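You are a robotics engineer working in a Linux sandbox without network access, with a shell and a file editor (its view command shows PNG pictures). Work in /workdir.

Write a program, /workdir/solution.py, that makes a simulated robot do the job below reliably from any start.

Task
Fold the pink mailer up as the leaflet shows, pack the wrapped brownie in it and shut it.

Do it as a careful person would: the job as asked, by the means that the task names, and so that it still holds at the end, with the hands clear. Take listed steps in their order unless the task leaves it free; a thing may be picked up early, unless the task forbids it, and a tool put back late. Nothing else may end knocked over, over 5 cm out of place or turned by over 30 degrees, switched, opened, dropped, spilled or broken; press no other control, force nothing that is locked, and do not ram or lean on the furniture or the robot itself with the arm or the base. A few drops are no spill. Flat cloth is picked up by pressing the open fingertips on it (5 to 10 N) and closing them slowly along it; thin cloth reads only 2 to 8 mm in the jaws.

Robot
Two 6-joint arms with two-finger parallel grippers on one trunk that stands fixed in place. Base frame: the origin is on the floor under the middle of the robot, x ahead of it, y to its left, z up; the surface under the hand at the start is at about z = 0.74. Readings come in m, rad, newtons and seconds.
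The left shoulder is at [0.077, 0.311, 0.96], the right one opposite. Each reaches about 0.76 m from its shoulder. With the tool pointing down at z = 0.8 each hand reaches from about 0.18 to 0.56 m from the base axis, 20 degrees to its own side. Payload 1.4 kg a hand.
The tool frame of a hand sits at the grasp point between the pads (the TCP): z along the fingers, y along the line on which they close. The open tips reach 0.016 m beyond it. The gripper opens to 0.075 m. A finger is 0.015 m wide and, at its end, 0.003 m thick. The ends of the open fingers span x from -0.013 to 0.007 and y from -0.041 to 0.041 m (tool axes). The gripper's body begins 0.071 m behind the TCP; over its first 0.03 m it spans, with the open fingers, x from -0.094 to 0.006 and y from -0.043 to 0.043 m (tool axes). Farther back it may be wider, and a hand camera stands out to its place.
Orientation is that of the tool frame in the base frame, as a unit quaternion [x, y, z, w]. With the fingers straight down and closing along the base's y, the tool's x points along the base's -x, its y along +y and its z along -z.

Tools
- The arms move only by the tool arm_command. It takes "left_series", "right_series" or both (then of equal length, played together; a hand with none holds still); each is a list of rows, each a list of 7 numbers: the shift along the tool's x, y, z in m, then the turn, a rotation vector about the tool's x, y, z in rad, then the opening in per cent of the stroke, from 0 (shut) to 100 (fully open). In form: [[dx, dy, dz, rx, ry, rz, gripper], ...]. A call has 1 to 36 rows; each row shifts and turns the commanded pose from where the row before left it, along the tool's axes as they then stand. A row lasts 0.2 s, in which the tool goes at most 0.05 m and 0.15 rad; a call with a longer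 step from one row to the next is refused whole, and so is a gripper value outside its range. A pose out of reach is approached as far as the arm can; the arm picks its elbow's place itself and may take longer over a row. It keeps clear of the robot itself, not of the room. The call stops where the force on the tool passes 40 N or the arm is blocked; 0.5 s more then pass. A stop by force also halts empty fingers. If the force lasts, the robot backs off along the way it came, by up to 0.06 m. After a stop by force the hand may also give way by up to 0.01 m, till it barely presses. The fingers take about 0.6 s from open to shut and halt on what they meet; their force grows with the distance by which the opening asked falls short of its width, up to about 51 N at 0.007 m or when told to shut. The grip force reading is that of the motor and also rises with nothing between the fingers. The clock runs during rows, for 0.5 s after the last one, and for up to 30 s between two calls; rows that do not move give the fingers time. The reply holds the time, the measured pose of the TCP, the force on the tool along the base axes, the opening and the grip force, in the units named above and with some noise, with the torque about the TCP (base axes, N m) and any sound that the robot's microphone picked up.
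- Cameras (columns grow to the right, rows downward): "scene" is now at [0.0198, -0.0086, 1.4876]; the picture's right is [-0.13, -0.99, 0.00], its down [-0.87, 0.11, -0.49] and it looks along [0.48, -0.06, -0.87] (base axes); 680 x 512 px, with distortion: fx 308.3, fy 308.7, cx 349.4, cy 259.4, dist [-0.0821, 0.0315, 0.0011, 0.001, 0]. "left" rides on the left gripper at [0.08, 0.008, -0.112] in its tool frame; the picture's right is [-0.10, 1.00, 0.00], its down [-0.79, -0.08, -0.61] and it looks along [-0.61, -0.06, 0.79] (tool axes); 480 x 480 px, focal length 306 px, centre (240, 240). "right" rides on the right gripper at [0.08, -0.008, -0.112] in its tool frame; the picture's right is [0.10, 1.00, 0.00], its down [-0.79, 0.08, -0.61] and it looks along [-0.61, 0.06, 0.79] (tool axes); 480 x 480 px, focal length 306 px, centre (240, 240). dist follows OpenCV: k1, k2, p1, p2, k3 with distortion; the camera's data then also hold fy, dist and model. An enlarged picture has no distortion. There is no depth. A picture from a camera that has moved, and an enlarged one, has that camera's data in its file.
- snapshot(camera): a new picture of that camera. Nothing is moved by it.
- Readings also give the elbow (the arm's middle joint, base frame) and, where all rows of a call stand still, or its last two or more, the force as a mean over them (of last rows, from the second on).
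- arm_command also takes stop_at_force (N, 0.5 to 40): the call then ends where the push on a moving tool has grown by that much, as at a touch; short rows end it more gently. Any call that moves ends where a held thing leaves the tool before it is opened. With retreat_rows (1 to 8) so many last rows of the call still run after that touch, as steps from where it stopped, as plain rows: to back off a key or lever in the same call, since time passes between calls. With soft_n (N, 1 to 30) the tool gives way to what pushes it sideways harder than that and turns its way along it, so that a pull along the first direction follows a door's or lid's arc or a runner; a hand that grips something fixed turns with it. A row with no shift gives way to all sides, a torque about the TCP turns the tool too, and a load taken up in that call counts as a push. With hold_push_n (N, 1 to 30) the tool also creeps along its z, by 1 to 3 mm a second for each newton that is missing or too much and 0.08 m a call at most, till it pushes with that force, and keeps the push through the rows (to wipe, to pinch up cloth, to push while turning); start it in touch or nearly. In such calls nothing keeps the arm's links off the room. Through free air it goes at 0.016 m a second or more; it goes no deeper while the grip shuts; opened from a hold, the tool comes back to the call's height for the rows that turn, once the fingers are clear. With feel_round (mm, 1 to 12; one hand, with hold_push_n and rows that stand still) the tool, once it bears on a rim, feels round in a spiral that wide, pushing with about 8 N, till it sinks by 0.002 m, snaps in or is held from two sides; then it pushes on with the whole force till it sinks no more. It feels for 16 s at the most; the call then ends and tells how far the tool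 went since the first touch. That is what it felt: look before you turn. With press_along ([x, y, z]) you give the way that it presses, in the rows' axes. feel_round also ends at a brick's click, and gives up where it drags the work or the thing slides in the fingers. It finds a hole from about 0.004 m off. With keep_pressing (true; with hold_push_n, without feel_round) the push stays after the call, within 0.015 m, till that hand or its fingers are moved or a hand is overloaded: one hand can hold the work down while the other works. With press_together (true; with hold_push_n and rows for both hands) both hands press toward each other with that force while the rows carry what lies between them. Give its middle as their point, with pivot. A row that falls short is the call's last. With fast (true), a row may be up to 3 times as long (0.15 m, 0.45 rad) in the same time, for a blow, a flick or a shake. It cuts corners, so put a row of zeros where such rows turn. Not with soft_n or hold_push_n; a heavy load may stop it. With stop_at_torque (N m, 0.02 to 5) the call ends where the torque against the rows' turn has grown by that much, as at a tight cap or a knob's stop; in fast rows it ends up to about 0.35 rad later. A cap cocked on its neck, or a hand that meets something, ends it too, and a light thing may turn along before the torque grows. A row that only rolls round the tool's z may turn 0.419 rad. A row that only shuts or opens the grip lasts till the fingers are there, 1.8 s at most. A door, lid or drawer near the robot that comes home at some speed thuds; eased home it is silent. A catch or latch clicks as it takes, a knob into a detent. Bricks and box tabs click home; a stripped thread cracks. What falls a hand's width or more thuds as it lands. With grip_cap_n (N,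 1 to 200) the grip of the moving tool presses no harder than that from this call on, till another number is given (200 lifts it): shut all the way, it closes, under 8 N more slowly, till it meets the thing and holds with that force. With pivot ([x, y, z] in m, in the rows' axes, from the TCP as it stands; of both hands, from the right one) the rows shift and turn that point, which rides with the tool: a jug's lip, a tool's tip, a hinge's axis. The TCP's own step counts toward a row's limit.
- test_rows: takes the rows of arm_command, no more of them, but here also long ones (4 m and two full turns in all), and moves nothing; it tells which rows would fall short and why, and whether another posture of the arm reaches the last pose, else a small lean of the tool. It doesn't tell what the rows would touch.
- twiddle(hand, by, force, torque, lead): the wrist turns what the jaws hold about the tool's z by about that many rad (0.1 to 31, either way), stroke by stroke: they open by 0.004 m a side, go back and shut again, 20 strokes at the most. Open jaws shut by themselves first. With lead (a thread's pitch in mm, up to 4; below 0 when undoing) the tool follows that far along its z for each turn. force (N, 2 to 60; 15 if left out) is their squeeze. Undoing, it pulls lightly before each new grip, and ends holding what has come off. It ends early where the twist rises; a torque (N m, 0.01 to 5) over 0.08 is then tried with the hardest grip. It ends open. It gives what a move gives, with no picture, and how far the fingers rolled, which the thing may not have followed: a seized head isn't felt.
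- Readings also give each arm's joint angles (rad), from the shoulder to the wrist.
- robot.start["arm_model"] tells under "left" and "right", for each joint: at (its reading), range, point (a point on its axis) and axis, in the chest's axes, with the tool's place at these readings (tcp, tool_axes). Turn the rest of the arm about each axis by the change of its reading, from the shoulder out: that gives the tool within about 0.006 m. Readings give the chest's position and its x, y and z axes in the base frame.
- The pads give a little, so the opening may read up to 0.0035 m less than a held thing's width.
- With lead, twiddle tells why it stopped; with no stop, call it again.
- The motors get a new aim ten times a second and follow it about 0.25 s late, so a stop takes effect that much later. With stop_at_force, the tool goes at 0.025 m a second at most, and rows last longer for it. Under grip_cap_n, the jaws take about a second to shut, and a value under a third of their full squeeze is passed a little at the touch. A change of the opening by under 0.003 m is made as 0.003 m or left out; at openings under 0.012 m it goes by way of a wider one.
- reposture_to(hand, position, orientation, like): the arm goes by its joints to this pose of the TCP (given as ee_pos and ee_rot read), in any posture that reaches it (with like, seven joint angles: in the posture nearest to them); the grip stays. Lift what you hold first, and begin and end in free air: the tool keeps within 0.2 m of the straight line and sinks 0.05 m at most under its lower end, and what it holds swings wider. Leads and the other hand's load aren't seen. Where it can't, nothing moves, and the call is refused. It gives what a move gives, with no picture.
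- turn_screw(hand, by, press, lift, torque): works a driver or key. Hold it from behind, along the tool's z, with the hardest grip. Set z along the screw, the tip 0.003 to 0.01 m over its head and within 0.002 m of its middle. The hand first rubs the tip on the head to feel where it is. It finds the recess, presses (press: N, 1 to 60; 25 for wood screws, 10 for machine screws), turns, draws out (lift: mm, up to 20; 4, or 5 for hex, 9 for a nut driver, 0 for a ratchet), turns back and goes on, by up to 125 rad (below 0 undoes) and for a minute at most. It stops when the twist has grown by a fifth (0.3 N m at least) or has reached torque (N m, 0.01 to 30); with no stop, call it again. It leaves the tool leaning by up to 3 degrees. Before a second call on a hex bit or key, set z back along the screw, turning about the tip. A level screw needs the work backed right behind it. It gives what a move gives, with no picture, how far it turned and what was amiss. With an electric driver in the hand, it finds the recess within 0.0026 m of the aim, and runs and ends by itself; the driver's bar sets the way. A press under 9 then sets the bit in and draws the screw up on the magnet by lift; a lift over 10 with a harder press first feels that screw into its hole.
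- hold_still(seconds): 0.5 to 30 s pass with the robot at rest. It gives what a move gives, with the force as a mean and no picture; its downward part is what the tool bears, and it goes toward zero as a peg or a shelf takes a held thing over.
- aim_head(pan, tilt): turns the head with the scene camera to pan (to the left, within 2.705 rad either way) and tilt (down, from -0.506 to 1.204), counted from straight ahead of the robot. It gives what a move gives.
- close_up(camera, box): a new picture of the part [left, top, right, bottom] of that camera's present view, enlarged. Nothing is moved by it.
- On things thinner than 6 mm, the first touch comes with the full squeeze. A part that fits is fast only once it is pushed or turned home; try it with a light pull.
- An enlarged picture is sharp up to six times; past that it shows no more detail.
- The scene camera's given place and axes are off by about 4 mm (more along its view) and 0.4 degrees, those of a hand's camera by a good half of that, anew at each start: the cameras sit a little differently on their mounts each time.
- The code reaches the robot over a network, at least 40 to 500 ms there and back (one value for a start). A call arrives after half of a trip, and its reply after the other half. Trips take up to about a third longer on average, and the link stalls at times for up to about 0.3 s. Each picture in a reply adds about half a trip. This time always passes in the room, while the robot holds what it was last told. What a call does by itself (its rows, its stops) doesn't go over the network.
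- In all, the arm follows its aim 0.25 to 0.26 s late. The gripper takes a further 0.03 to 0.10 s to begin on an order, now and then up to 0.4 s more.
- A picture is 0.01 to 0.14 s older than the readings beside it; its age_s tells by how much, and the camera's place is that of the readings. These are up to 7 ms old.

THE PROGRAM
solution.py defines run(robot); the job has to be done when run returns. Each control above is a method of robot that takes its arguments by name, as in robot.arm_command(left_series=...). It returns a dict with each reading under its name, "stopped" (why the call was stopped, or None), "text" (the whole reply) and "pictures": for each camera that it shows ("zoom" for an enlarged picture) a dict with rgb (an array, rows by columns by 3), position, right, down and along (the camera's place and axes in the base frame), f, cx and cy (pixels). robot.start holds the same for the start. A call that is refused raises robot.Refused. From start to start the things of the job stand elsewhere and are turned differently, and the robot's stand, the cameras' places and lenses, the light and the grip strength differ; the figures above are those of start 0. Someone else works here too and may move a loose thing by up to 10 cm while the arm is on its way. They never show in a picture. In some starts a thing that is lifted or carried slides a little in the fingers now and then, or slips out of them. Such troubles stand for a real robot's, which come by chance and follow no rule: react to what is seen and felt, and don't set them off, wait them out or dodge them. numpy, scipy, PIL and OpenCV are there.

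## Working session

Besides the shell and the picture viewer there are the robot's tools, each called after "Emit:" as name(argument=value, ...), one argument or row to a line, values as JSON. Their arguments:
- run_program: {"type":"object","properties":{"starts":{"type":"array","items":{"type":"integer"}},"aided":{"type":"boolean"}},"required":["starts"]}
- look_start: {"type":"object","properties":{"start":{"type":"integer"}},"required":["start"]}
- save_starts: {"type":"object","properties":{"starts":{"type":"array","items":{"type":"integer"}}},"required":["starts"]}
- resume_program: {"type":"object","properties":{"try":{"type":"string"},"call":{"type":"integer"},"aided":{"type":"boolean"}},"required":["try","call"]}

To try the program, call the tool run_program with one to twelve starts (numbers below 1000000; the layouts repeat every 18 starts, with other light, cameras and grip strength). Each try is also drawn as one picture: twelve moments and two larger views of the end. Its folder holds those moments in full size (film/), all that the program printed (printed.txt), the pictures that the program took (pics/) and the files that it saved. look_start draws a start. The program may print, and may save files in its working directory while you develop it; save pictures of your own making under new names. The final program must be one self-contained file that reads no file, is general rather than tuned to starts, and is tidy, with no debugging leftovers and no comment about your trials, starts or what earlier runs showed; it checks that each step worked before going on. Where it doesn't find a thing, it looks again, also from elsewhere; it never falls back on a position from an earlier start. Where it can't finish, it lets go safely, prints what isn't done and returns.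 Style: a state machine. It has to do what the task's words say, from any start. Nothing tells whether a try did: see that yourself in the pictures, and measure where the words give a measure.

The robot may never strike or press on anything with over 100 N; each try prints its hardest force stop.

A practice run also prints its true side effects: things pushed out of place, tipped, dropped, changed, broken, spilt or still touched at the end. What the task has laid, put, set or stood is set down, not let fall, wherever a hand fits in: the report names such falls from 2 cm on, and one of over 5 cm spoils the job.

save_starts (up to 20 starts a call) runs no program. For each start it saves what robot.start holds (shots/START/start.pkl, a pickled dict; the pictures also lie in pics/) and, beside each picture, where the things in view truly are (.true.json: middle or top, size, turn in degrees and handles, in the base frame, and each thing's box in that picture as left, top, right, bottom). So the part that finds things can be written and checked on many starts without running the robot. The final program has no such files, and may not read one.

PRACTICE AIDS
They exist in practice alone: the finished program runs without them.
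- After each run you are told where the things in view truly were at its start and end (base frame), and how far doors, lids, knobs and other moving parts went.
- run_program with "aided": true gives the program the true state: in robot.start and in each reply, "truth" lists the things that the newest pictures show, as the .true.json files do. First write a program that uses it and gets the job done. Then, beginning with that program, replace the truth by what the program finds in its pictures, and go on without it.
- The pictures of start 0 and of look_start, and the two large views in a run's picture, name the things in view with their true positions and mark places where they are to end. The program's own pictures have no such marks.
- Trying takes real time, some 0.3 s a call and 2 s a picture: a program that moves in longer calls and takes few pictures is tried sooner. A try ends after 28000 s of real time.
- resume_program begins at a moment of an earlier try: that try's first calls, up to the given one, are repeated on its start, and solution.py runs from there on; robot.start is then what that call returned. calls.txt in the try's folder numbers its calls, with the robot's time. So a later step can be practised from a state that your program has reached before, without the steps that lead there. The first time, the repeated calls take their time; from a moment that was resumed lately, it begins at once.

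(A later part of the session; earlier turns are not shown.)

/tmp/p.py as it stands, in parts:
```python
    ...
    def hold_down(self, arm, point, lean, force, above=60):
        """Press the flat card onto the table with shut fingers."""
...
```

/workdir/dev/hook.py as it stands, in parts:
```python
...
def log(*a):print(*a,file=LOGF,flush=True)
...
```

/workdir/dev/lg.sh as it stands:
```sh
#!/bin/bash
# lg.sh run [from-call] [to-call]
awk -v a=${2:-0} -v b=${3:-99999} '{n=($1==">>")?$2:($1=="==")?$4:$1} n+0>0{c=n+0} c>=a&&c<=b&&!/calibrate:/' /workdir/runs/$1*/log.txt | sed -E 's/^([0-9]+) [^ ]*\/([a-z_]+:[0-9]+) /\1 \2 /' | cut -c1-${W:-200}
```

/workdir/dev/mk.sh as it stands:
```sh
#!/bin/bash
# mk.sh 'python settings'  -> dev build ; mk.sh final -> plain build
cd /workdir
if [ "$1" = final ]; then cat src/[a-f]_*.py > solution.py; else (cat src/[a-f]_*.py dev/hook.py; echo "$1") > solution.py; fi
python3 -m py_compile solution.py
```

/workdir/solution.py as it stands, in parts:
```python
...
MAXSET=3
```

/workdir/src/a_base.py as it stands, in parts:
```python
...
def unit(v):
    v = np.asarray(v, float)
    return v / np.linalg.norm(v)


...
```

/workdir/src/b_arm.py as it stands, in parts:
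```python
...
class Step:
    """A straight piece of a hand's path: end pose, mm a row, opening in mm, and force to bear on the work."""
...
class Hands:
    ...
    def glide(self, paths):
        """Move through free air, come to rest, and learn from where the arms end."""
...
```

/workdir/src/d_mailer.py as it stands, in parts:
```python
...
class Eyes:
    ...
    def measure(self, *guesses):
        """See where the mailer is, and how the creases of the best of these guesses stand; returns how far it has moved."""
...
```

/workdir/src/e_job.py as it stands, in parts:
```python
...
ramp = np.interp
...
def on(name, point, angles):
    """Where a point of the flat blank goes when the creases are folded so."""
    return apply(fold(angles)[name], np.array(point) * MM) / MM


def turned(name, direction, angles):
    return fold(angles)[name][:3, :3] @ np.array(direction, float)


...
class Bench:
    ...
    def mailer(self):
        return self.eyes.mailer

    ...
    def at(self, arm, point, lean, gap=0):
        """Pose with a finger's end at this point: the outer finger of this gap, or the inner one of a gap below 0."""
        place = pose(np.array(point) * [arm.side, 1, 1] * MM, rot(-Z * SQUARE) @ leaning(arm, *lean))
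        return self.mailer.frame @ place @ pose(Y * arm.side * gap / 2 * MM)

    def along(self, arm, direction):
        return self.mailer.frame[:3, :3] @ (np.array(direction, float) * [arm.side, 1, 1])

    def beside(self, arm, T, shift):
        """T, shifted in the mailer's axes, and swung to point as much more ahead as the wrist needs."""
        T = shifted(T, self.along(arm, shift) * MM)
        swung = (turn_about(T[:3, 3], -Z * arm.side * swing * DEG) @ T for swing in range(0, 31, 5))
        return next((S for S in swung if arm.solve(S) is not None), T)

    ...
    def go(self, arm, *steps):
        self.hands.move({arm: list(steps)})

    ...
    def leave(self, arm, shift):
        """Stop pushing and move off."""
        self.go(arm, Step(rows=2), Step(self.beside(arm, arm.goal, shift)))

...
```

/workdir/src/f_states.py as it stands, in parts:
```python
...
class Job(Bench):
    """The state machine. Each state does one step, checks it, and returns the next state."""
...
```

```bash
cd /workdir; for r in 075_start1 075_start2 075_start4 075_start6 070_start3 068_start0; do echo $r; grep -E "raise_back:(14[0-9][0-9]|13[0-9][0-9])" runs/$r/log.txt | grep -E "F21|F3.8|SEE|F4" | cut -c1-170; done; W=170 dev/lg.sh 075_start1 112 135
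```

```text
075_start1
134 raise_back:1407 L(-50,29,36) m(0,5,-0) g0 F4.3/8 back=135
140 SEE raise_back:1413/measure:809 [313.3   2.  -82.8] err[8.3 4.  0.2] met0.96 wr0.00 back68/67 RBE-2/-1 LBE-0/0
075_start2
144 raise_back:1407 L(-50,21,40) m(-0,-3,4) g0 F4.3/9 box(338,3,741,-86,0) back=137 RBE=-2 RO=-0
150 SEE raise_back:1413/measure:809 [329.4   1.4 -83.8] err[-2.6 -2.6 -0.8] met0.94 wr0.00 back81/81 RBE-11/-10 LBE-11/-10
075_start4
128 raise_back:1407 L(-52,20,40) m(-2,-3,3) g0 F4.3/10 back=137 RBE=-3
134 SEE raise_back:1413/measure:809 [322.    2.1 -87.8] err[-1.  -8.9  0.2] met0.97 wr0.00 back83/82 RBE-13/-12 LBE-13/-12
075_start6
302 raise_back:1407 L(-51,20,39) m(-1,-3,3) g0 F4.3/9 back=137 RBE=-2
308 SEE raise_back:1413/measure:809 [341.4  -1.1 -86.6] err[5.4 2.9 0.4] met0.97 wr0.00 back80/80 RBE-10/-9 LBE-10/-9
070_start3
127 SEE raise_back:1357/measure:804 [293.9   0.2 -86.7] err[ 2.9 -0.8  0.3] met0.99 wr0.00 back25/24
130 raise_back:1362 L(-52,20,40) m(-2,-4,4) g0 F4.3/11 back=137 RBE=-3 LBE=-2
136 SEE raise_back:1368/measure:804 [289.6   1.1 -84.9] err[ 2.6 -0.9  0.1] met0.97 wr0.00 back81/81 RBE-11/-11 LBE-11/-11
068_start0
124 SEE raise_back:1353/measure:804 [336.8   3.1 -87.9] err[-2.2  3.1  0.1] met0.95 wr0.00 back25/23
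128 raise_back:1358 L(-50,19,39) m(0,-5,3) g0 F4.3 back=137 RBE=-3 LBE=-2
134 SEE raise_back:1364/measure:804 [331.9   4.4 -85.9] err[-2.1  3.4  0.1] met0.97 wr0.00 back82/82 RBE-11/-10 LBE-11/-10
112 scoop:1089 L(-82,169,8) m(7,-5,1) g75 F10.1/16 
113 scoop:1092 L(-73,170,41) m(3,-4,-1) g75 F7.1/19 LW=43
114 scoop:1094 L(-183,140,94) m(-2,-0,1) g75 LW=17
115 SEE ng:1363/scoop:1096/measure:809 [335.5  -2.4 -92.1] err[ 8.5  4.6 -0.1] met0.97 wr0.01 LW16/17
116 leave:945 R(68,154,44) m(-2,2,1) g0 
== lift_lid call 116 t 326.7
117 hold_down:983 R(49,-23,43) m(4,-3,-2) g0 
118 hold_down:984 R(47,-19,13) m(2,1,2) g0 
119 hold_down:985 R(54,-22,-1) m(9,-2,-4) g0 F22.0/24 
120 SEE 1377/hold_down:986/measure:809 [335.5  -2.4 -92.2] err[ 8.5  4.6 -0.2] met0.96 wr0.01 back0/-0
121 lift_lid:1378 L(-137,175,58) m(-0,0,-7) g75 
122 lift_lid:1379 L(-123,174,39) m(-0,-1,0) g75 
123 lift_lid:1380 L(-47,177,40) m(-0,2,2) g75 F2.5/17 back=3
124 lift_lid:1382 L(-47,163,65) m(0,-1,-3) g75 back=25
125 leave:945 L(-149,146,71) m(-2,1,-2) g75 
126 leave:945 R(42,-15,39) m(-3,5,6) g0 
127 SEE lift_lid:1386/measure:809 [337.   -1.7 -92.3] err[ 9.   4.3 -0.3] met0.92 wr0.01 back26/25
== raise_back call 127 t 362.6
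128 hold_down:983 R(129,-12,33) m(1,3,-0) g0 
129 hold_down:984 R(129,-18,11) m(1,-3,-0) g0 
130 hold_down:985 R(130,-11,0) m(2,4,-3) g0 F19.0/24 
131 SEE 1402/hold_down:986/measure:809 [336.9  -1.7 -92.3] err[ 8.9  4.3 -0.3] met0.94 wr0.00 back27/25
132 raise_back:1405 L(-162,136,18) m(0,-3,-2) g0 
133 raise_back:1406 L(-64,163,17) m(-2,-1,-3) g0 box(329,-6,742,-92,0) LW=20
134 raise_back:1407 L(-50,29,36) m(0,5,-0) g0 F4.3/8 back=135
135 raise_back:1408 L(-65,53,-3) m(-15,39,-26) g0 F23.5/20 box(322,-4,742,-90,0) back=93
```

```bash
cd /workdir
cat > dev/x.py <<'E'
def exp(self):
        arm, holder = self.left, self.right
        T=self.robot.truth
        def step(angle, share=1.0):
            angles = {"back": angle, "lid": share * ramp(angle, [100, 125], [5, 0])}
            point = on("lid", (ramp(angle, [30, 120], [62, 50]), ramp(angle, [0, 90, 130], [168, 150, 106]), -4), angles)
            lean = ramp(angle, [0, 15, 50, 110], [57, 68, 72, 50]), ramp(angle, [90, 120], [0, -5]), 0
            downward = ramp(angle, [50, 90, 140], [0, 0.5, 0.5])
            push = turned("lid", (0, -downward, 1), angles) * share * ramp(angle, [100, 130, 140], [1.3, 3.1, 3.8])
            return Step(self.at(arm, point, lean), 12, 0, self.along(arm, push))
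        def press(angle,f):
            s=step(angle);s.push=self.along(arm,unit((0,-0.22,-1))*f);s.rows=3;return s
        self.hold_down(holder, (128, -15), (48, 0, 0), 19, 33)
        now = self.mailer["back"]
        entry = step(max(now - 14, 12), 0)
        self.go(arm, Step(self.beside(arm, entry.pose, (100, -25, 0)), 25, 0))
        self.glide(arm, entry)
        self.go(arm, *[step(angle, ramp(angle - now, [0, 30], [0, 1])) for angle in np.linspace(now - 7, 140, 22)[1:]])
        for a,f in((145,8),(148,14),(151,21),(153,26),(155,30),(157,33)):
            self.go(arm,press(a,f),press(a,f));log('   ',f,T['back']['now'],T['left back ear']['now'],T['right back ear']['now'],T['lid']['now'])
        self.go(arm,press(150,4))
        self.go(arm, *[step(angle, ramp(angle, [75, 115], [0, 1])) for angle in np.linspace(145, 62, 16)[1:]])
        self.leave(arm, (110, 0, 0))
        self.leave(holder, (30, 0, 50))
        self.go(arm, Step(self.at(arm, (200, 0, 100), (45, 0, 0)), 30))
        self.eyes.measure({"back": 84, "left back ear": -18, "right back ear": -18})
Job.exp=exp;FORCE='exp';MAXSET=1
E
dev/mk.sh "$(cat dev/x.py)"
```

```text
(no output)
```

Emit:
resume_program(
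  try="075_start1",
  call=127,
  aided=true,
)

```text
start 1: the program ran to its end; ended at 417 s after 19 calls; force stops 0; side effects: none; picture: runs/076_start1/film.png
truly, at the start (base frame, m): pink mailer middle [0.492, 0.169, 0.741], turned -133.0 degrees; wrapped brownie middle [0.389, -0.106, 0.754], turned 154.0 degrees; pink mailer inside top [0.494, 0.166, 0.743], turned -133.0 degrees; pink mailer right front ear middle [0.355, 0.147, 0.741], turned to -0.0 degrees (shut 90.0, open 0.0); pink mailer right inner wall middle [0.367, 0.037, 0.741], turned to 0.0 degrees (shut 90.0, open 0.0); pink mailer front wall middle [0.43, 0.228, 0.741], turned to 0.0 degrees (shut 90.0, open 0.0); pink mailer right wall top middle [0.389, 0.06, 0.741], turned to 0.0 degrees (shut 90.0, open 0.0); pink mailer right outer wall middle [0.411, 0.084, 0.741], turned to -0.0 degrees (shut 90.0, open 0.0); pink mailer right back ear middle [0.477, 0.032, 0.741], turned to 0.0 degrees (shut 90.0, open 0.0); pink mailer left front ear middle [0.506, 0.307, 0.741], turned to -0.0 degrees (shut 90.0, open 0.0); pink mailer right lid wing middle [0.548, -0.019, 0.741], turned to 0.0 degrees (shut 90.0, open 0.0); pink mailer left outer wall middle [0.572, 0.255, 0.741], turned to -0.0 degrees (shut 90.0, open 0.0); pink mailer back wall middle [0.554, 0.11, 0.741], turned to -0.0 degrees (shut 90.0, open 0.0); pink mailer left wall top middle [0.595, 0.278, 0.741], turned to 0.0 degrees (shut 90.0, open 0.0); pink mailer left inner wall middle [0.616, 0.301, 0.741], turned to 0.0 degrees (shut 90.0, open 0.0); pink mailer left back ear middle [0.628, 0.191, 0.741], turned to 0.0 degrees (shut 90.0, open 0.0)
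truly, at the end (base frame, m): pink mailer middle [0.328, -0.005, 0.742], turned -92.0 degrees; wrapped brownie middle [0.515, -0.216, 0.754], turned 89.0 degrees; pink mailer inside top [0.332, -0.006, 0.743], turned -92.0 degrees; pink mailer right inner wall middle [0.321, -0.187, 0.742], turned to -0.0 degrees (shut 90.0, open 0.0); pink mailer right wall top middle [0.323, -0.155, 0.742], turned to 1.1 degrees (shut 90.0, open 0.0); pink mailer right outer wall middle [0.324, -0.123, 0.742], turned to -0.0 degrees (shut 90.0, open 0.0); pink mailer right back ear middle [0.391, -0.115, 0.769], turned to -25.5 degrees (shut 90.0, open 0.0); pink mailer right lid wing middle [0.376, -0.106, 0.855], turned to 0.4 degrees (shut 90.0, open 0.0); pink mailer right front ear middle [0.24, -0.112, 0.742], turned to 1.3 degrees (shut 90.0, open 0.0); pink mailer left inner wall middle [0.335, 0.176, 0.742], turned to -0.0 degrees (shut 90.0, open 0.0); pink mailer left lid wing middle [0.377, 0.09, 0.855], turned to 18.9 degrees (shut 90.0, open 0.0); pink mailer left wall top middle [0.334, 0.144, 0.742], turned to 0.7 degrees (shut 90.0, open 0.0); pink mailer left outer wall middle [0.333, 0.112, 0.742], turned to 0.0 degrees (shut 90.0, open 0.0); pink mailer left back ear middle [0.398, 0.1, 0.769], turned to -23.3 degrees (shut 90.0, open 0.0); pink mailer left front ear middle [0.248, 0.108, 0.742], turned to 0.1 degrees (shut 90.0, open 0.0); pink mailer back wall middle [0.384, -0.007, 0.771], turned to 91.6 degrees (shut 90.0, open 0.0)
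truly, parts that move: pink mailer right front ear turns from 90 (shut) to 0 (open) degrees: -0 at the start, -0 to 1.4 on the way, 1.3 at the end; pink mailer right inner wall turns from 90 (shut) to 0 (open) degrees: 0 at the start, 0 to 0 on the way, -0 at the end; pink mailer front wall turns from 90 (shut) to 0 (open) degrees: 0 at the start, 0 to 0.1 on the way, 0.1 at the end; pink mailer right wall top turns from 90 (shut) to 0 (open) degrees: 0 at the start, 0 to 1.1 on the way, 1.1 at the end; pink mailer right outer wall turns from 90 (shut) to 0 (open) degrees: -0 at the start, -0.1 to 0.5 on the way, -0 at the end; pink mailer right back ear turns from 90 (shut) to 0 (open) degrees: 0 at the start, -48.9 to 0.2 on the way, -25.5 at the end; pink mailer left front ear turns from 90 (shut) to 0 (open) degrees: -0 at the start, -0.1 to 0.1 on the way, 0.1 at the end; pink mailer right lid wing turns from 90 (shut) to 0 (open) degrees: 0 at the start, 0 to 0.4 on the way, 0.4 at the end
exp@127 146
```

```bash
cd /workdir; W=170 dev/lg.sh 076 128
```

```text
128 hold_down:983 R(129,-13,34) m(1,2,1) g0 box(328,-6,742,-92,0) brownie(515,-216,754,89,0) back=25 LW=19
129 hold_down:984 R(129,-17,10) m(1,-2,-1) g0 
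130 hold_down:985 R(130,-11,-0) m(2,4,-3) g0 F19.0/26 
131 SEE 1821/hold_down:986/measure:809 [336.9  -1.8 -92.3] err[ 8.9  4.2 -0.3] met0.94 wr0.00 back26/24
132 exp:1824 L(-162,137,17) m(0,-3,-2) g0 
133 exp:1825 L(-64,164,15) m(-2,-1,-3) g0 
134 exp:1826 L(-50,20,41) m(-0,-2,3) g0 F4.2/10 back=137 RBE=-3 LBE=-2
135 exp:1828 L(-51,17,36) m(-1,-2,2) g0 F8.0/13 back=141 RBE=-10 LBE=-10
136 exp:1828 L(-52,14,32) m(-2,-3,-1) g0 F14.0/17 back=146 RBE=-20 LBE=-20
137 exp:1828 L(-53,10,25) m(-3,-6,-5) g0 F21.0/22 back=150 RBE=-32 LBE=-32
138 exp:1828 L(-54,8,22) m(-4,-7,-7) g0 F26.0/27 back=153 RBE=-47 LBE=-44
139 exp:1828 L(-54,6,18) m(-4,-8,-9) g0 F30.0/30 
140 exp:1828 L(-54,6,18) m(-4,-7,-8) g0 F33.0/30 
141 exp:1829 L(-50,13,30) m(0,-3,-1) g0 F4.0/3 back=150 RBE=-44
142 exp:1830 L(-58,105,83) m(-1,-3,-3) g0 back=92 RBE=-26 LBE=-23
143 leave:945 L(-169,111,84) m(-1,3,-2) g0 
144 leave:945 R(156,-8,54) m(-2,7,1) g0 
145 exp:1833 L(-198,1,105) m(2,1,5) g0 
146 SEE exp:1834/measure:809 [336.8  -1.2 -92.1] err[ 8.8  3.8 -0.1] met0.97 wr0.00 back92/92 RBE-26/-26 LBE-24/-23
```

```bash
cd /workdir; for r in 075_start2 075_start4 070_start3; do echo $r; awk '/^== bend_front/{f=1} /^== hold_ears/{f=0} f' runs/$r/log.txt | grep -E " back=|^==" | sed -E 's/^([0-9]+) [^ ]*\/([a-z_]+:[0-9]+) /\1 \2 /' | cut -c1-130; done; sed -n 1,60p dev/dry.py
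```

```text
075_start2
== bend_front call 150 t 428.0
154 drag:1068 L(-167,80,55) m(1,4,0) g0 R(182,27,54) m(1,6,-1) g0 box(381,4,742,-86,0) back=78
== raise_front call 182 t 508.8
== fold_left_ears call 191 t 532.3
200 fold_ear:1123 L(-47,50,27) m(3,0,1) g0 F1.1/10 back=66 LBE=160
== fold_right_ears call 212 t 600.3
221 fold_ear:1123 R(47,55,29) m(-3,1,3) g0 F1.1/11 back=62 RBE=164
075_start4
== bend_front call 134 t 386.8
138 drag:1068 L(-172,67,56) m(0,5,1) g0 R(179,54,57) m(-2,5,3) g0 box(375,10,742,-89,0) back=79
== raise_front call 167 t 471.9
== fold_left_ears call 176 t 494.3
184 fold_ear:1122 L(-120,97,23) m(-7,11,6) g0 box(393,4,742,-88,0) back=75
185 fold_ear:1123 L(-44,50,28) m(5,1,3) g0 F1.1/9 back=67 LBE=163
== fold_right_ears call 197 t 559.5
206 fold_ear:1123 R(49,55,27) m(-0,1,1) g0 F1.1/9 back=64 RBE=163
070_start3
== bend_front call 136 t 334.1
140 drag:1033 L(-165,126,57) m(1,5,3) g0 R(183,75,56) m(-1,3,2) g0 box(374,2,741,-88,0) back=75
== raise_front call 168 t 410.3
== fold_left_ears call 177 t 432.8
186 fold_ear:1088 L(-48,51,27) m(2,0,2) g0 F1.1/10 back=65 LBE=161
== fold_right_ears call 198 t 490.2
207 fold_ear:1088 R(49,57,28) m(-1,3,2) g0 F1.1/9 back=63 RBE=165
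"""offline dry run of src on saved starts: IK, joint margins, plate, hand-hand clearance.  dry.py start... [-v] [-f]"""
import sys,glob,pickle,os,traceback
exec(open('/workdir/dev/chk.py').read().split("if __name__")[0].replace('def on(','def on_(').replace('def lean(','def lean_(').replace('*lean(','*lean_('))
G={'__name__':'sol'};exec(compile(''.join(open(f).read() for f in sorted(glob.glob('/workdir/src/[a-f]_*.py'))),'solution.py','exec'),G)
FAST='-f' in sys.argv;VERB='-v' in sys.argv
def body(a,q,g):
    P=apply(a.tip_at(q,0),cloud(g)[::3]*MM)*1000;_,ax,pt=a.chain.forward(q);pt=pt*1000;c=[]
    for t in np.linspace(0,1,8):c.append([*(pt[2]+(pt[3]-pt[2])*t),35])
    for t in(0,18,34):c.append([*(pt[4]-a.side*ax[4]*t),33])
    c.append([*((pt[3]+pt[4])/2),35]);return np.r_[np.c_[P,np.zeros(len(P))],c]
def where():return '/'.join('%s:%d'%(f.name,f.lineno) for f in traceback.extract_stack()[:-2] if f.name not in('run','advance','go','glide','place','move','<module>') and 'solution' in f.filename)[-50:]
N=[0,0];J=[None]
def move(H,paths):
    N[0]+=1;tr={}
    for a,steps in paths.items():
        ma=a.motor_aim;L=[];a.motor_aim=lambda q,w,f:(L.append(q),ma(q,w,f))[1]
        try:rows=a.plan(steps)
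        finally:del a.motor_aim
        tr[a]=[(q,g) for q,(_,g) in zip(L,rows)];a.q=a.planned;a.gap=a.grip if a.grip>3 and a.grip!=38 else a.gap
    n=max(map(len,tr.values()));N[1]+=n;hh=pl=tb=999;jm=(9,0)
    if FAST:return
    for k in list(range(0,n,2))+[n-1]:
        S=[tr[a][min(k,len(tr[a])-1)] if a in tr else (a.q,a.grip) for a in H.both];A,B=[body(a,*x) for a,x in zip(H.both,S)]
        hh=min(hh,cKDTree(A[:-12,:3]).query(B[:-12,:3],distance_upper_bound=40)[0].min(),*[(np.linalg.norm(P[-12:,None,:3]-Q[None,:,:3],axis=2)-P[-12:,None,3]-Q[None,:,3]).min() for P,Q in((A,B),(B,A))])
        for W in(A,B):pl=min(pl,np.hypot(np.maximum(W[:,0]-150,0),np.maximum(np.maximum(W[:,2]-900,800-W[:,2]),0))[W[:,3]==0].min());tb=min(tb,(W[:,2]-W[:,3]).min()-740)
        for a,(q,g) in zip(H.both,S):
            m=np.minimum(q-a.chain.low,a.chain.high-q);jm=min(jm,(m.min(),a.name[0]+str(m.argmin()+1)))
    w=('hand%.0f '%hh if hh<25 else '')+('plate%.0f '%pl if pl<15 else '')+('table%.0f '%tb if tb<-6 else '')+('J%s:%.2f'%jm[::-1] if jm[0]<.08 else '')
    if w:print('  ',where(),w)
def grip(H,a,op,force=200):
    a.squeeze=50;a.grip=op;w=where();a.gap=op
    if op==38:a.gap=52
    if op==0:a.gap=44 if force==7 else 9.5 if 'lock' in w else 6.5 if 'squeeze' in w else 2.6
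    if 'lock' in w:H.clicks+=1
def measure(E,expected=None,*o):
    E.mailer.angles.update(expected or {})
    if 'roll_side' in where():pass
    return 0
class R:
    Refused=KeyError
def near(E,x,half=0):E.brownie=np.array(x);return True
G['Hands'].move=move;G['Hands'].grip=grip;G['Hands'].place=G['Hands'].glide;G['Hands'].anchor=lambda *a:None;G['Arm'].learn=lambda s:None
E=G['Eyes'];E.fit_mailer=lambda E,g,u:setattr(g,'met',-1) or g;E.measure=measure;E.find_brownie=lambda E:True;E.brownie_near=near;E.face=lambda E,p=0:None;G['log']=lambda *a:None;G['Bench'].hand_picture=lambda *a:None;G['match_brownie']=lambda p,x,*a:(1,x)
def cal(J,arms,views):
    for a in arms:a.known=len(views)
    return True
G['Bench'].calibrate=cal
for s in [int(a) for a in sys.argv[1:] if a[0]!='-']:
    r=R();r.start=pickle.load(open('/workdir/shots/%d/start.pkl'%s,'rb'));N[:]=0,0
    T=json.load(open('/workdir/shots/%d/pics/000_scene.true.json'%s));T={t['name']:t for t in (T if isinstance(T,list) else T['things'])}
    j=G['Job'](r);j.park(*j.hands.both);e=j.eyes;e.view=G['Picture'](r.start['pictures']['scene']);m,b=T['pink mailer'],T['wrapped brownie']
    e.mailer.x=np.r_[m['centre'][:2],m['yaw']*DEG];e.brownie=np.r_[b['centre'][:2],b['yaw']*DEG];e.map_table()
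    if not FAST or True:e.table.clear|=cv2.dilate(e.table.plan.show(1-e.view.free),np.ones((15,15)))>0
    print('start',s,m['centre'],m['yaw'],b['centre'],b['yaw']);j.state=j.clear_brownie
    try:
        while j.state:
            n=j.state.__name__;j.state=j.state()
            if VERB or n in('clear_brownie','square_up'):print('  ',n,N,e.mailer.x*[1e3,1e3,1/DEG],e.brownie*[1e3,1e3,1/DEG])
    except G['Trouble'] as t:print('  TROUBLE',t,[(f.name,f.lineno) for f in traceback.extract_tb(sys.exc_info()[2]) if 'solution' in f.filename])
```

```bash
cd /workdir; W=150 dev/lg.sh 075_start6 93 125; echo ...; W=150 dev/lg.sh 075_start6 239 300 | grep -E "LW|==|!!"
```

```text
CAL True [(9, array([-0.6,  0.3,  2.6]), array([13.1,  0.3, -2.5]), array([-0.4, 12.6, -4. , 49.6, 22.6,  7.8])), (9, array([ 1.9, -3.1,  0.3]), array
== lift_wing call 93 t 253.2
94 hold_down:983 R(51,171,58) m(1,-1,-2) g0 
95 hold_down:984 R(51,171,9) m(1,-1,-2) g0 
96 hold_down:985 R(54,168,-1) m(4,-4,-4) g0 F22.0/25 
97 SEE 1362/hold_down:986/measure:809 [337.5  -1.8 -85.3] err[5.5 2.2 0.7] met0.95 wr0.00 back-0/-0
98 scoop:1087 L(-96,173,50) m(-0,-1,-2) g74 
99 scoop:1088 L(-96,171,12) m(-1,-3,-2) g74 
100 scoop:1088 L(-95,174,14) m(1,0,0) g74 
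101 scoop:1089 L(-81,167,6) m(8,-7,-1) g75:3 F10.1/13 
102 scoop:1092 L(-37,171,49) m(39,-3,7) g74 F7.1/4 LW=4
103 scoop:1094 L(-182,140,95) m(-1,-0,3) g74 
104 SEE ng:1363/scoop:1096/measure:809 [337.5  -1.8 -85.3] err[5.5 2.2 0.7] met0.96 wr0.00 LW4/4
105 scoop:1087 L(-90,179,54) m(6,5,-1) g74 
106 scoop:1088 L(-95,173,17) m(-0,-1,-0) g74 
107 scoop:1089 L(-80,173,13) m(9,-1,2) g75:3 F11.4/15 
108 scoop:1092 L(-28,171,49) m(47,-3,7) g74 F7.8/5 
109 scoop:1094 L(-184,140,96) m(-3,0,3) g74 
110 SEE ng:1363/scoop:1096/measure:809 [337.5  -1.8 -85.3] err[5.5 2.2 0.7] met0.97 wr0.00 LW5/5
111 scoop:1087 L(-92,179,54) m(4,5,-2) g74 
112 scoop:1088 L(-95,174,17) m(0,0,-0) g74 
113 scoop:1089 L(-81,173,12) m(8,-1,1) g75:3 F10.4/14 
114 scoop:1092 L(-31,173,50) m(45,-1,8) g74 F7.3/5 
115 scoop:1094 L(-183,137,94) m(-2,-3,1) g74 
116 SEE ng:1363/scoop:1096/measure:809 [337.6  -1.8 -85.3] err[5.6 2.2 0.7] met0.96 wr0.00 LW5/5
117 scoop:1087 L(-93,177,56) m(3,3,-0) g74 
118 scoop:1088 L(-95,174,17) m(-0,-0,-0) g74 
119 scoop:1089 L(-32,166,26) m(57,-8,15) g74 F12.4/8 
120 scoop:1092 L(-29,172,52) m(46,-2,10) g74 F8.4/6 
121 scoop:1094 L(-184,138,94) m(-3,-2,2) g74 
122 SEE ng:1363/scoop:1096/measure:809 [337.6  -1.8 -85.3] err[5.6 2.2 0.7] met0.96 wr0.00 LW4/5
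123 scoop:1087 L(-94,174,56) m(2,-0,0) g74 
124 scoop:1088 L(-95,173,17) m(-0,-1,0) g74 
125 scoop:1088 L(-95,174,17) m(-0,-0,0) g74 
...
== square_up call 239 t 560.1
== lift_wing call 239 t 560.1
249 scoop:1089 L(-81,172,15) m(8,-2,3) g75:3 F9.9/14 LW=9
250 scoop:1092 L(-32,174,56) m(43,0,14) g74 F7.1/6 LW=6
252 SEE ng:1363/scoop:1096/measure:809 [337.9  -2.  -85.3] err[4.9 3.  0.7] met0.97 wr0.00 LW6/6
261 SEE ng:1363/scoop:1096/measure:809 [338.   -2.  -85.3] err[5.  3.  0.7] met0.95 wr0.00 LW6/7
267 scoop:1089 L(-80,168,16) m(8,-6,4) g75:3 F10.4/11 LW=10
270 SEE ng:1363/scoop:1096/measure:809 [338.   -2.  -85.2] err[5.  3.  0.8] met0.97 wr0.00 LW9/10
276 scoop:1089 L(-80,170,18) m(9,-4,3) g75:3 F12.4/15 LW=13
277 scoop:1092 L(-40,172,55) m(36,-2,13) g75 F8.4/8 LW=91
278 scoop:1094 L(-183,142,99) m(-2,2,7) g74 LW=45
279 SEE ng:1363/scoop:1096/measure:809 [338.2  -2.  -85.2] err[5.2 3.  0.8] met0.96 wr0.00 LW45/45
== lift_lid call 280 t 647.3
== raise_back call 295 t 686.4
```

```bash
cd /workdir; for r in 075_start1 075_start2 075_start4 070_start3; do echo $r; grep -E "scoop:|CAL" runs/$r/log.txt | sed -E 's/^([0-9]+) [^ ]*\/([a-z_]+:[0-9]+) /\1 \2 /' | grep -E " L\(|CAL|LW" | cut -c1-230 | tail -12; done; grep CAL runs/075_start6/log.txt
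```

```text
075_start1
CAL True [(4, array([ 0.8, -0.1, -3.6]), array([-5.6,  6.3, -4.1]), array([  6.8,   7. , -26.7, -22.8,  47.7,  44.9]))]
CAL True [(9, array([ 1.5, -0.9, -3.8]), array([-4.5,  1.2, -0.9]), array([ 10. ,  12.6,  -2.3, -49.7,  37.8, -45.4])), (9, array([ 0.5, -0. , -3.3]), array([-4.4,  6.8, -1.3]), array([  8.6,  12.3,  -1. , -49.9,  47.1,  46.2]))]
108 scoop:1087 L(-95,175,49) m(1,1,-3) g75 
109 scoop:1088 L(-94,173,14) m(1,-1,0) g75 
110 scoop:1088 L(-95,174,13) m(0,-0,-1) g75 
111 scoop:1088 L(-96,174,14) m(-1,0,0) g75 
112 scoop:1089 L(-82,169,8) m(7,-5,1) g75 F10.1/16 
113 scoop:1092 L(-73,170,41) m(3,-4,-1) g75 F7.1/19 LW=43
114 scoop:1094 L(-183,140,94) m(-2,-0,1) g75 LW=17
115 SEE ng:1363/scoop:1096/measure:809 [335.5  -2.4 -92.1] err[ 8.5  4.6 -0.1] met0.97 wr0.01 LW16/17
075_start2
CAL True [(5, array([-3.5,  2.1, -2.6]), array([ 1.4, -1.2, -7. ]), array([ -2.7,  -6.3,  26.5, -10.8, -19.1, -24. ]))]
CAL True [(9, array([-0.4, -2.4,  0.8]), array([ 4.8, -4.8, -3.4]), array([ 9.6,  2.2, -5.3, 37.7, 39.7, 13.6])), (9, array([-3.5,  2.1, -2.6]), array([-2.9,  0.1, -3.9]), array([-10.2,   2. ,   8.1,  -1.1, -23.3, -30.1]))]
115 scoop:1087 L(-98,174,49) m(-2,-0,-3) g75 
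116 scoop:1088 L(-98,175,13) m(-3,1,-0) g75 
117 scoop:1088 L(-96,173,12) m(-1,-1,-1) g75 
118 scoop:1088 L(-95,174,13) m(-0,-0,-0) g75 
119 scoop:1089 L(-82,169,8) m(7,-5,1) g75 F10.1/9 
120 scoop:1092 L(-44,170,47) m(31,-4,5) g75 F7.1/4 LW=10
121 scoop:1094 L(-183,138,92) m(-3,-2,-1) g75 
122 SEE ng:1363/scoop:1096/measure:809 [332.9  -1.3 -86.1] err[-3.1 -2.3 -0.1] met0.97 wr0.01 LW10/11
075_start4
CAL True [(5, array([-1.6, -0.3,  2.3]), array([-13.2,  -9.6,   5.9]), array([  4.1,  10.1,  10.7, -74.7,   3. ,  -2.7]))]
CAL True [(9, array([-0. ,  2.6,  1.5]), array([  6.2, -16.4,  -4.4]), array([  8.4,  -0.3,   7.7,  29.2,  41.4, -58.5])), (9, array([-1.9, -0.3,  2.7]), array([-13.1,  -7.5,  -0.9]), array([  0.4,  -1.3,  10.4, -60.8,   2.5,  -6.
100 scoop:1087 L(-96,174,50) m(0,0,-2) g75 
101 scoop:1088 L(-95,173,13) m(0,-1,-0) g75 
102 scoop:1089 L(-81,170,8) m(8,-4,1) g75 F10.1/14 
103 scoop:1092 L(-72,171,42) m(4,-3,0) g75 F7.1/8 LW=44
104 scoop:1094 L(-183,139,94) m(-2,-1,1) g75 LW=19
105 SEE ng:1363/scoop:1096/measure:809 [325.6  -1.7 -90.1] err[-0.4 -8.7 -0.1] met0.98 wr0.01 LW19/19
070_start3
CAL True [(5, array([ 0.2, -1.3,  0.6]), array([ 0.6, -4.5, -0.5]), array([  3.4,   5.4,   9.7, -25.5,   8.7,  74. ]))]
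CAL True [(9, array([1.2, 0.1, 2.9]), array([-4. , -3.4, -1.5]), array([ -0.8,  -1.5,   5.2, -26.3,   5.3, -28. ])), (9, array([ 0. , -1.2,  0.9]), array([ 0.9, -2.4, -3.9]), array([  2.7,  -0.7,  11.3, -18.3,   5.4,  74.9]))]
100 scoop:1052 L(-98,174,48) m(-2,0,-4) g75 
101 scoop:1053 L(-97,175,14) m(-1,1,0) g75 
102 scoop:1053 L(-97,174,12) m(-2,0,-1) g75 
103 scoop:1053 L(-97,174,12) m(-2,0,-1) g75 
104 scoop:1053 L(-97,174,12) m(-2,0,-1) g75 
105 scoop:1054 L(-82,171,7) m(7,-3,0) g75 F10.1/9 
106 scoop:1057 L(-69,172,44) m(6,-2,2) g75 F7.1/6 LW=49
107 scoop:1059 L(-183,138,95) m(-3,-2,2) g75 LW=21
108 SEE ng:1316/scoop:1061/measure:804 [293.4  -0.4 -86.3] err[ 2.4 -0.4 -0.3] met0.93 wr0.01 LW21/21
CAL True [(4, array([ 1.9, -3.1,  0.3]), array([-7.1,  3.9, -1.1]), array([ 20.9,   5.1, -22.5, -30.6,  78.8,  36.8]))]
CAL True [(9, array([-0.6,  0.3,  2.6]), array([13.1,  0.3, -2.5]), array([-0.4, 12.6, -4. , 49.6, 22.6,  7.8])), (9, array([ 1.9, -3.1,  0.3]), array([-4.7,  5.3, -1.5]), array([ 22. ,   8.6,  -1.1, -51.9,  76.6,  38.1]))]
```

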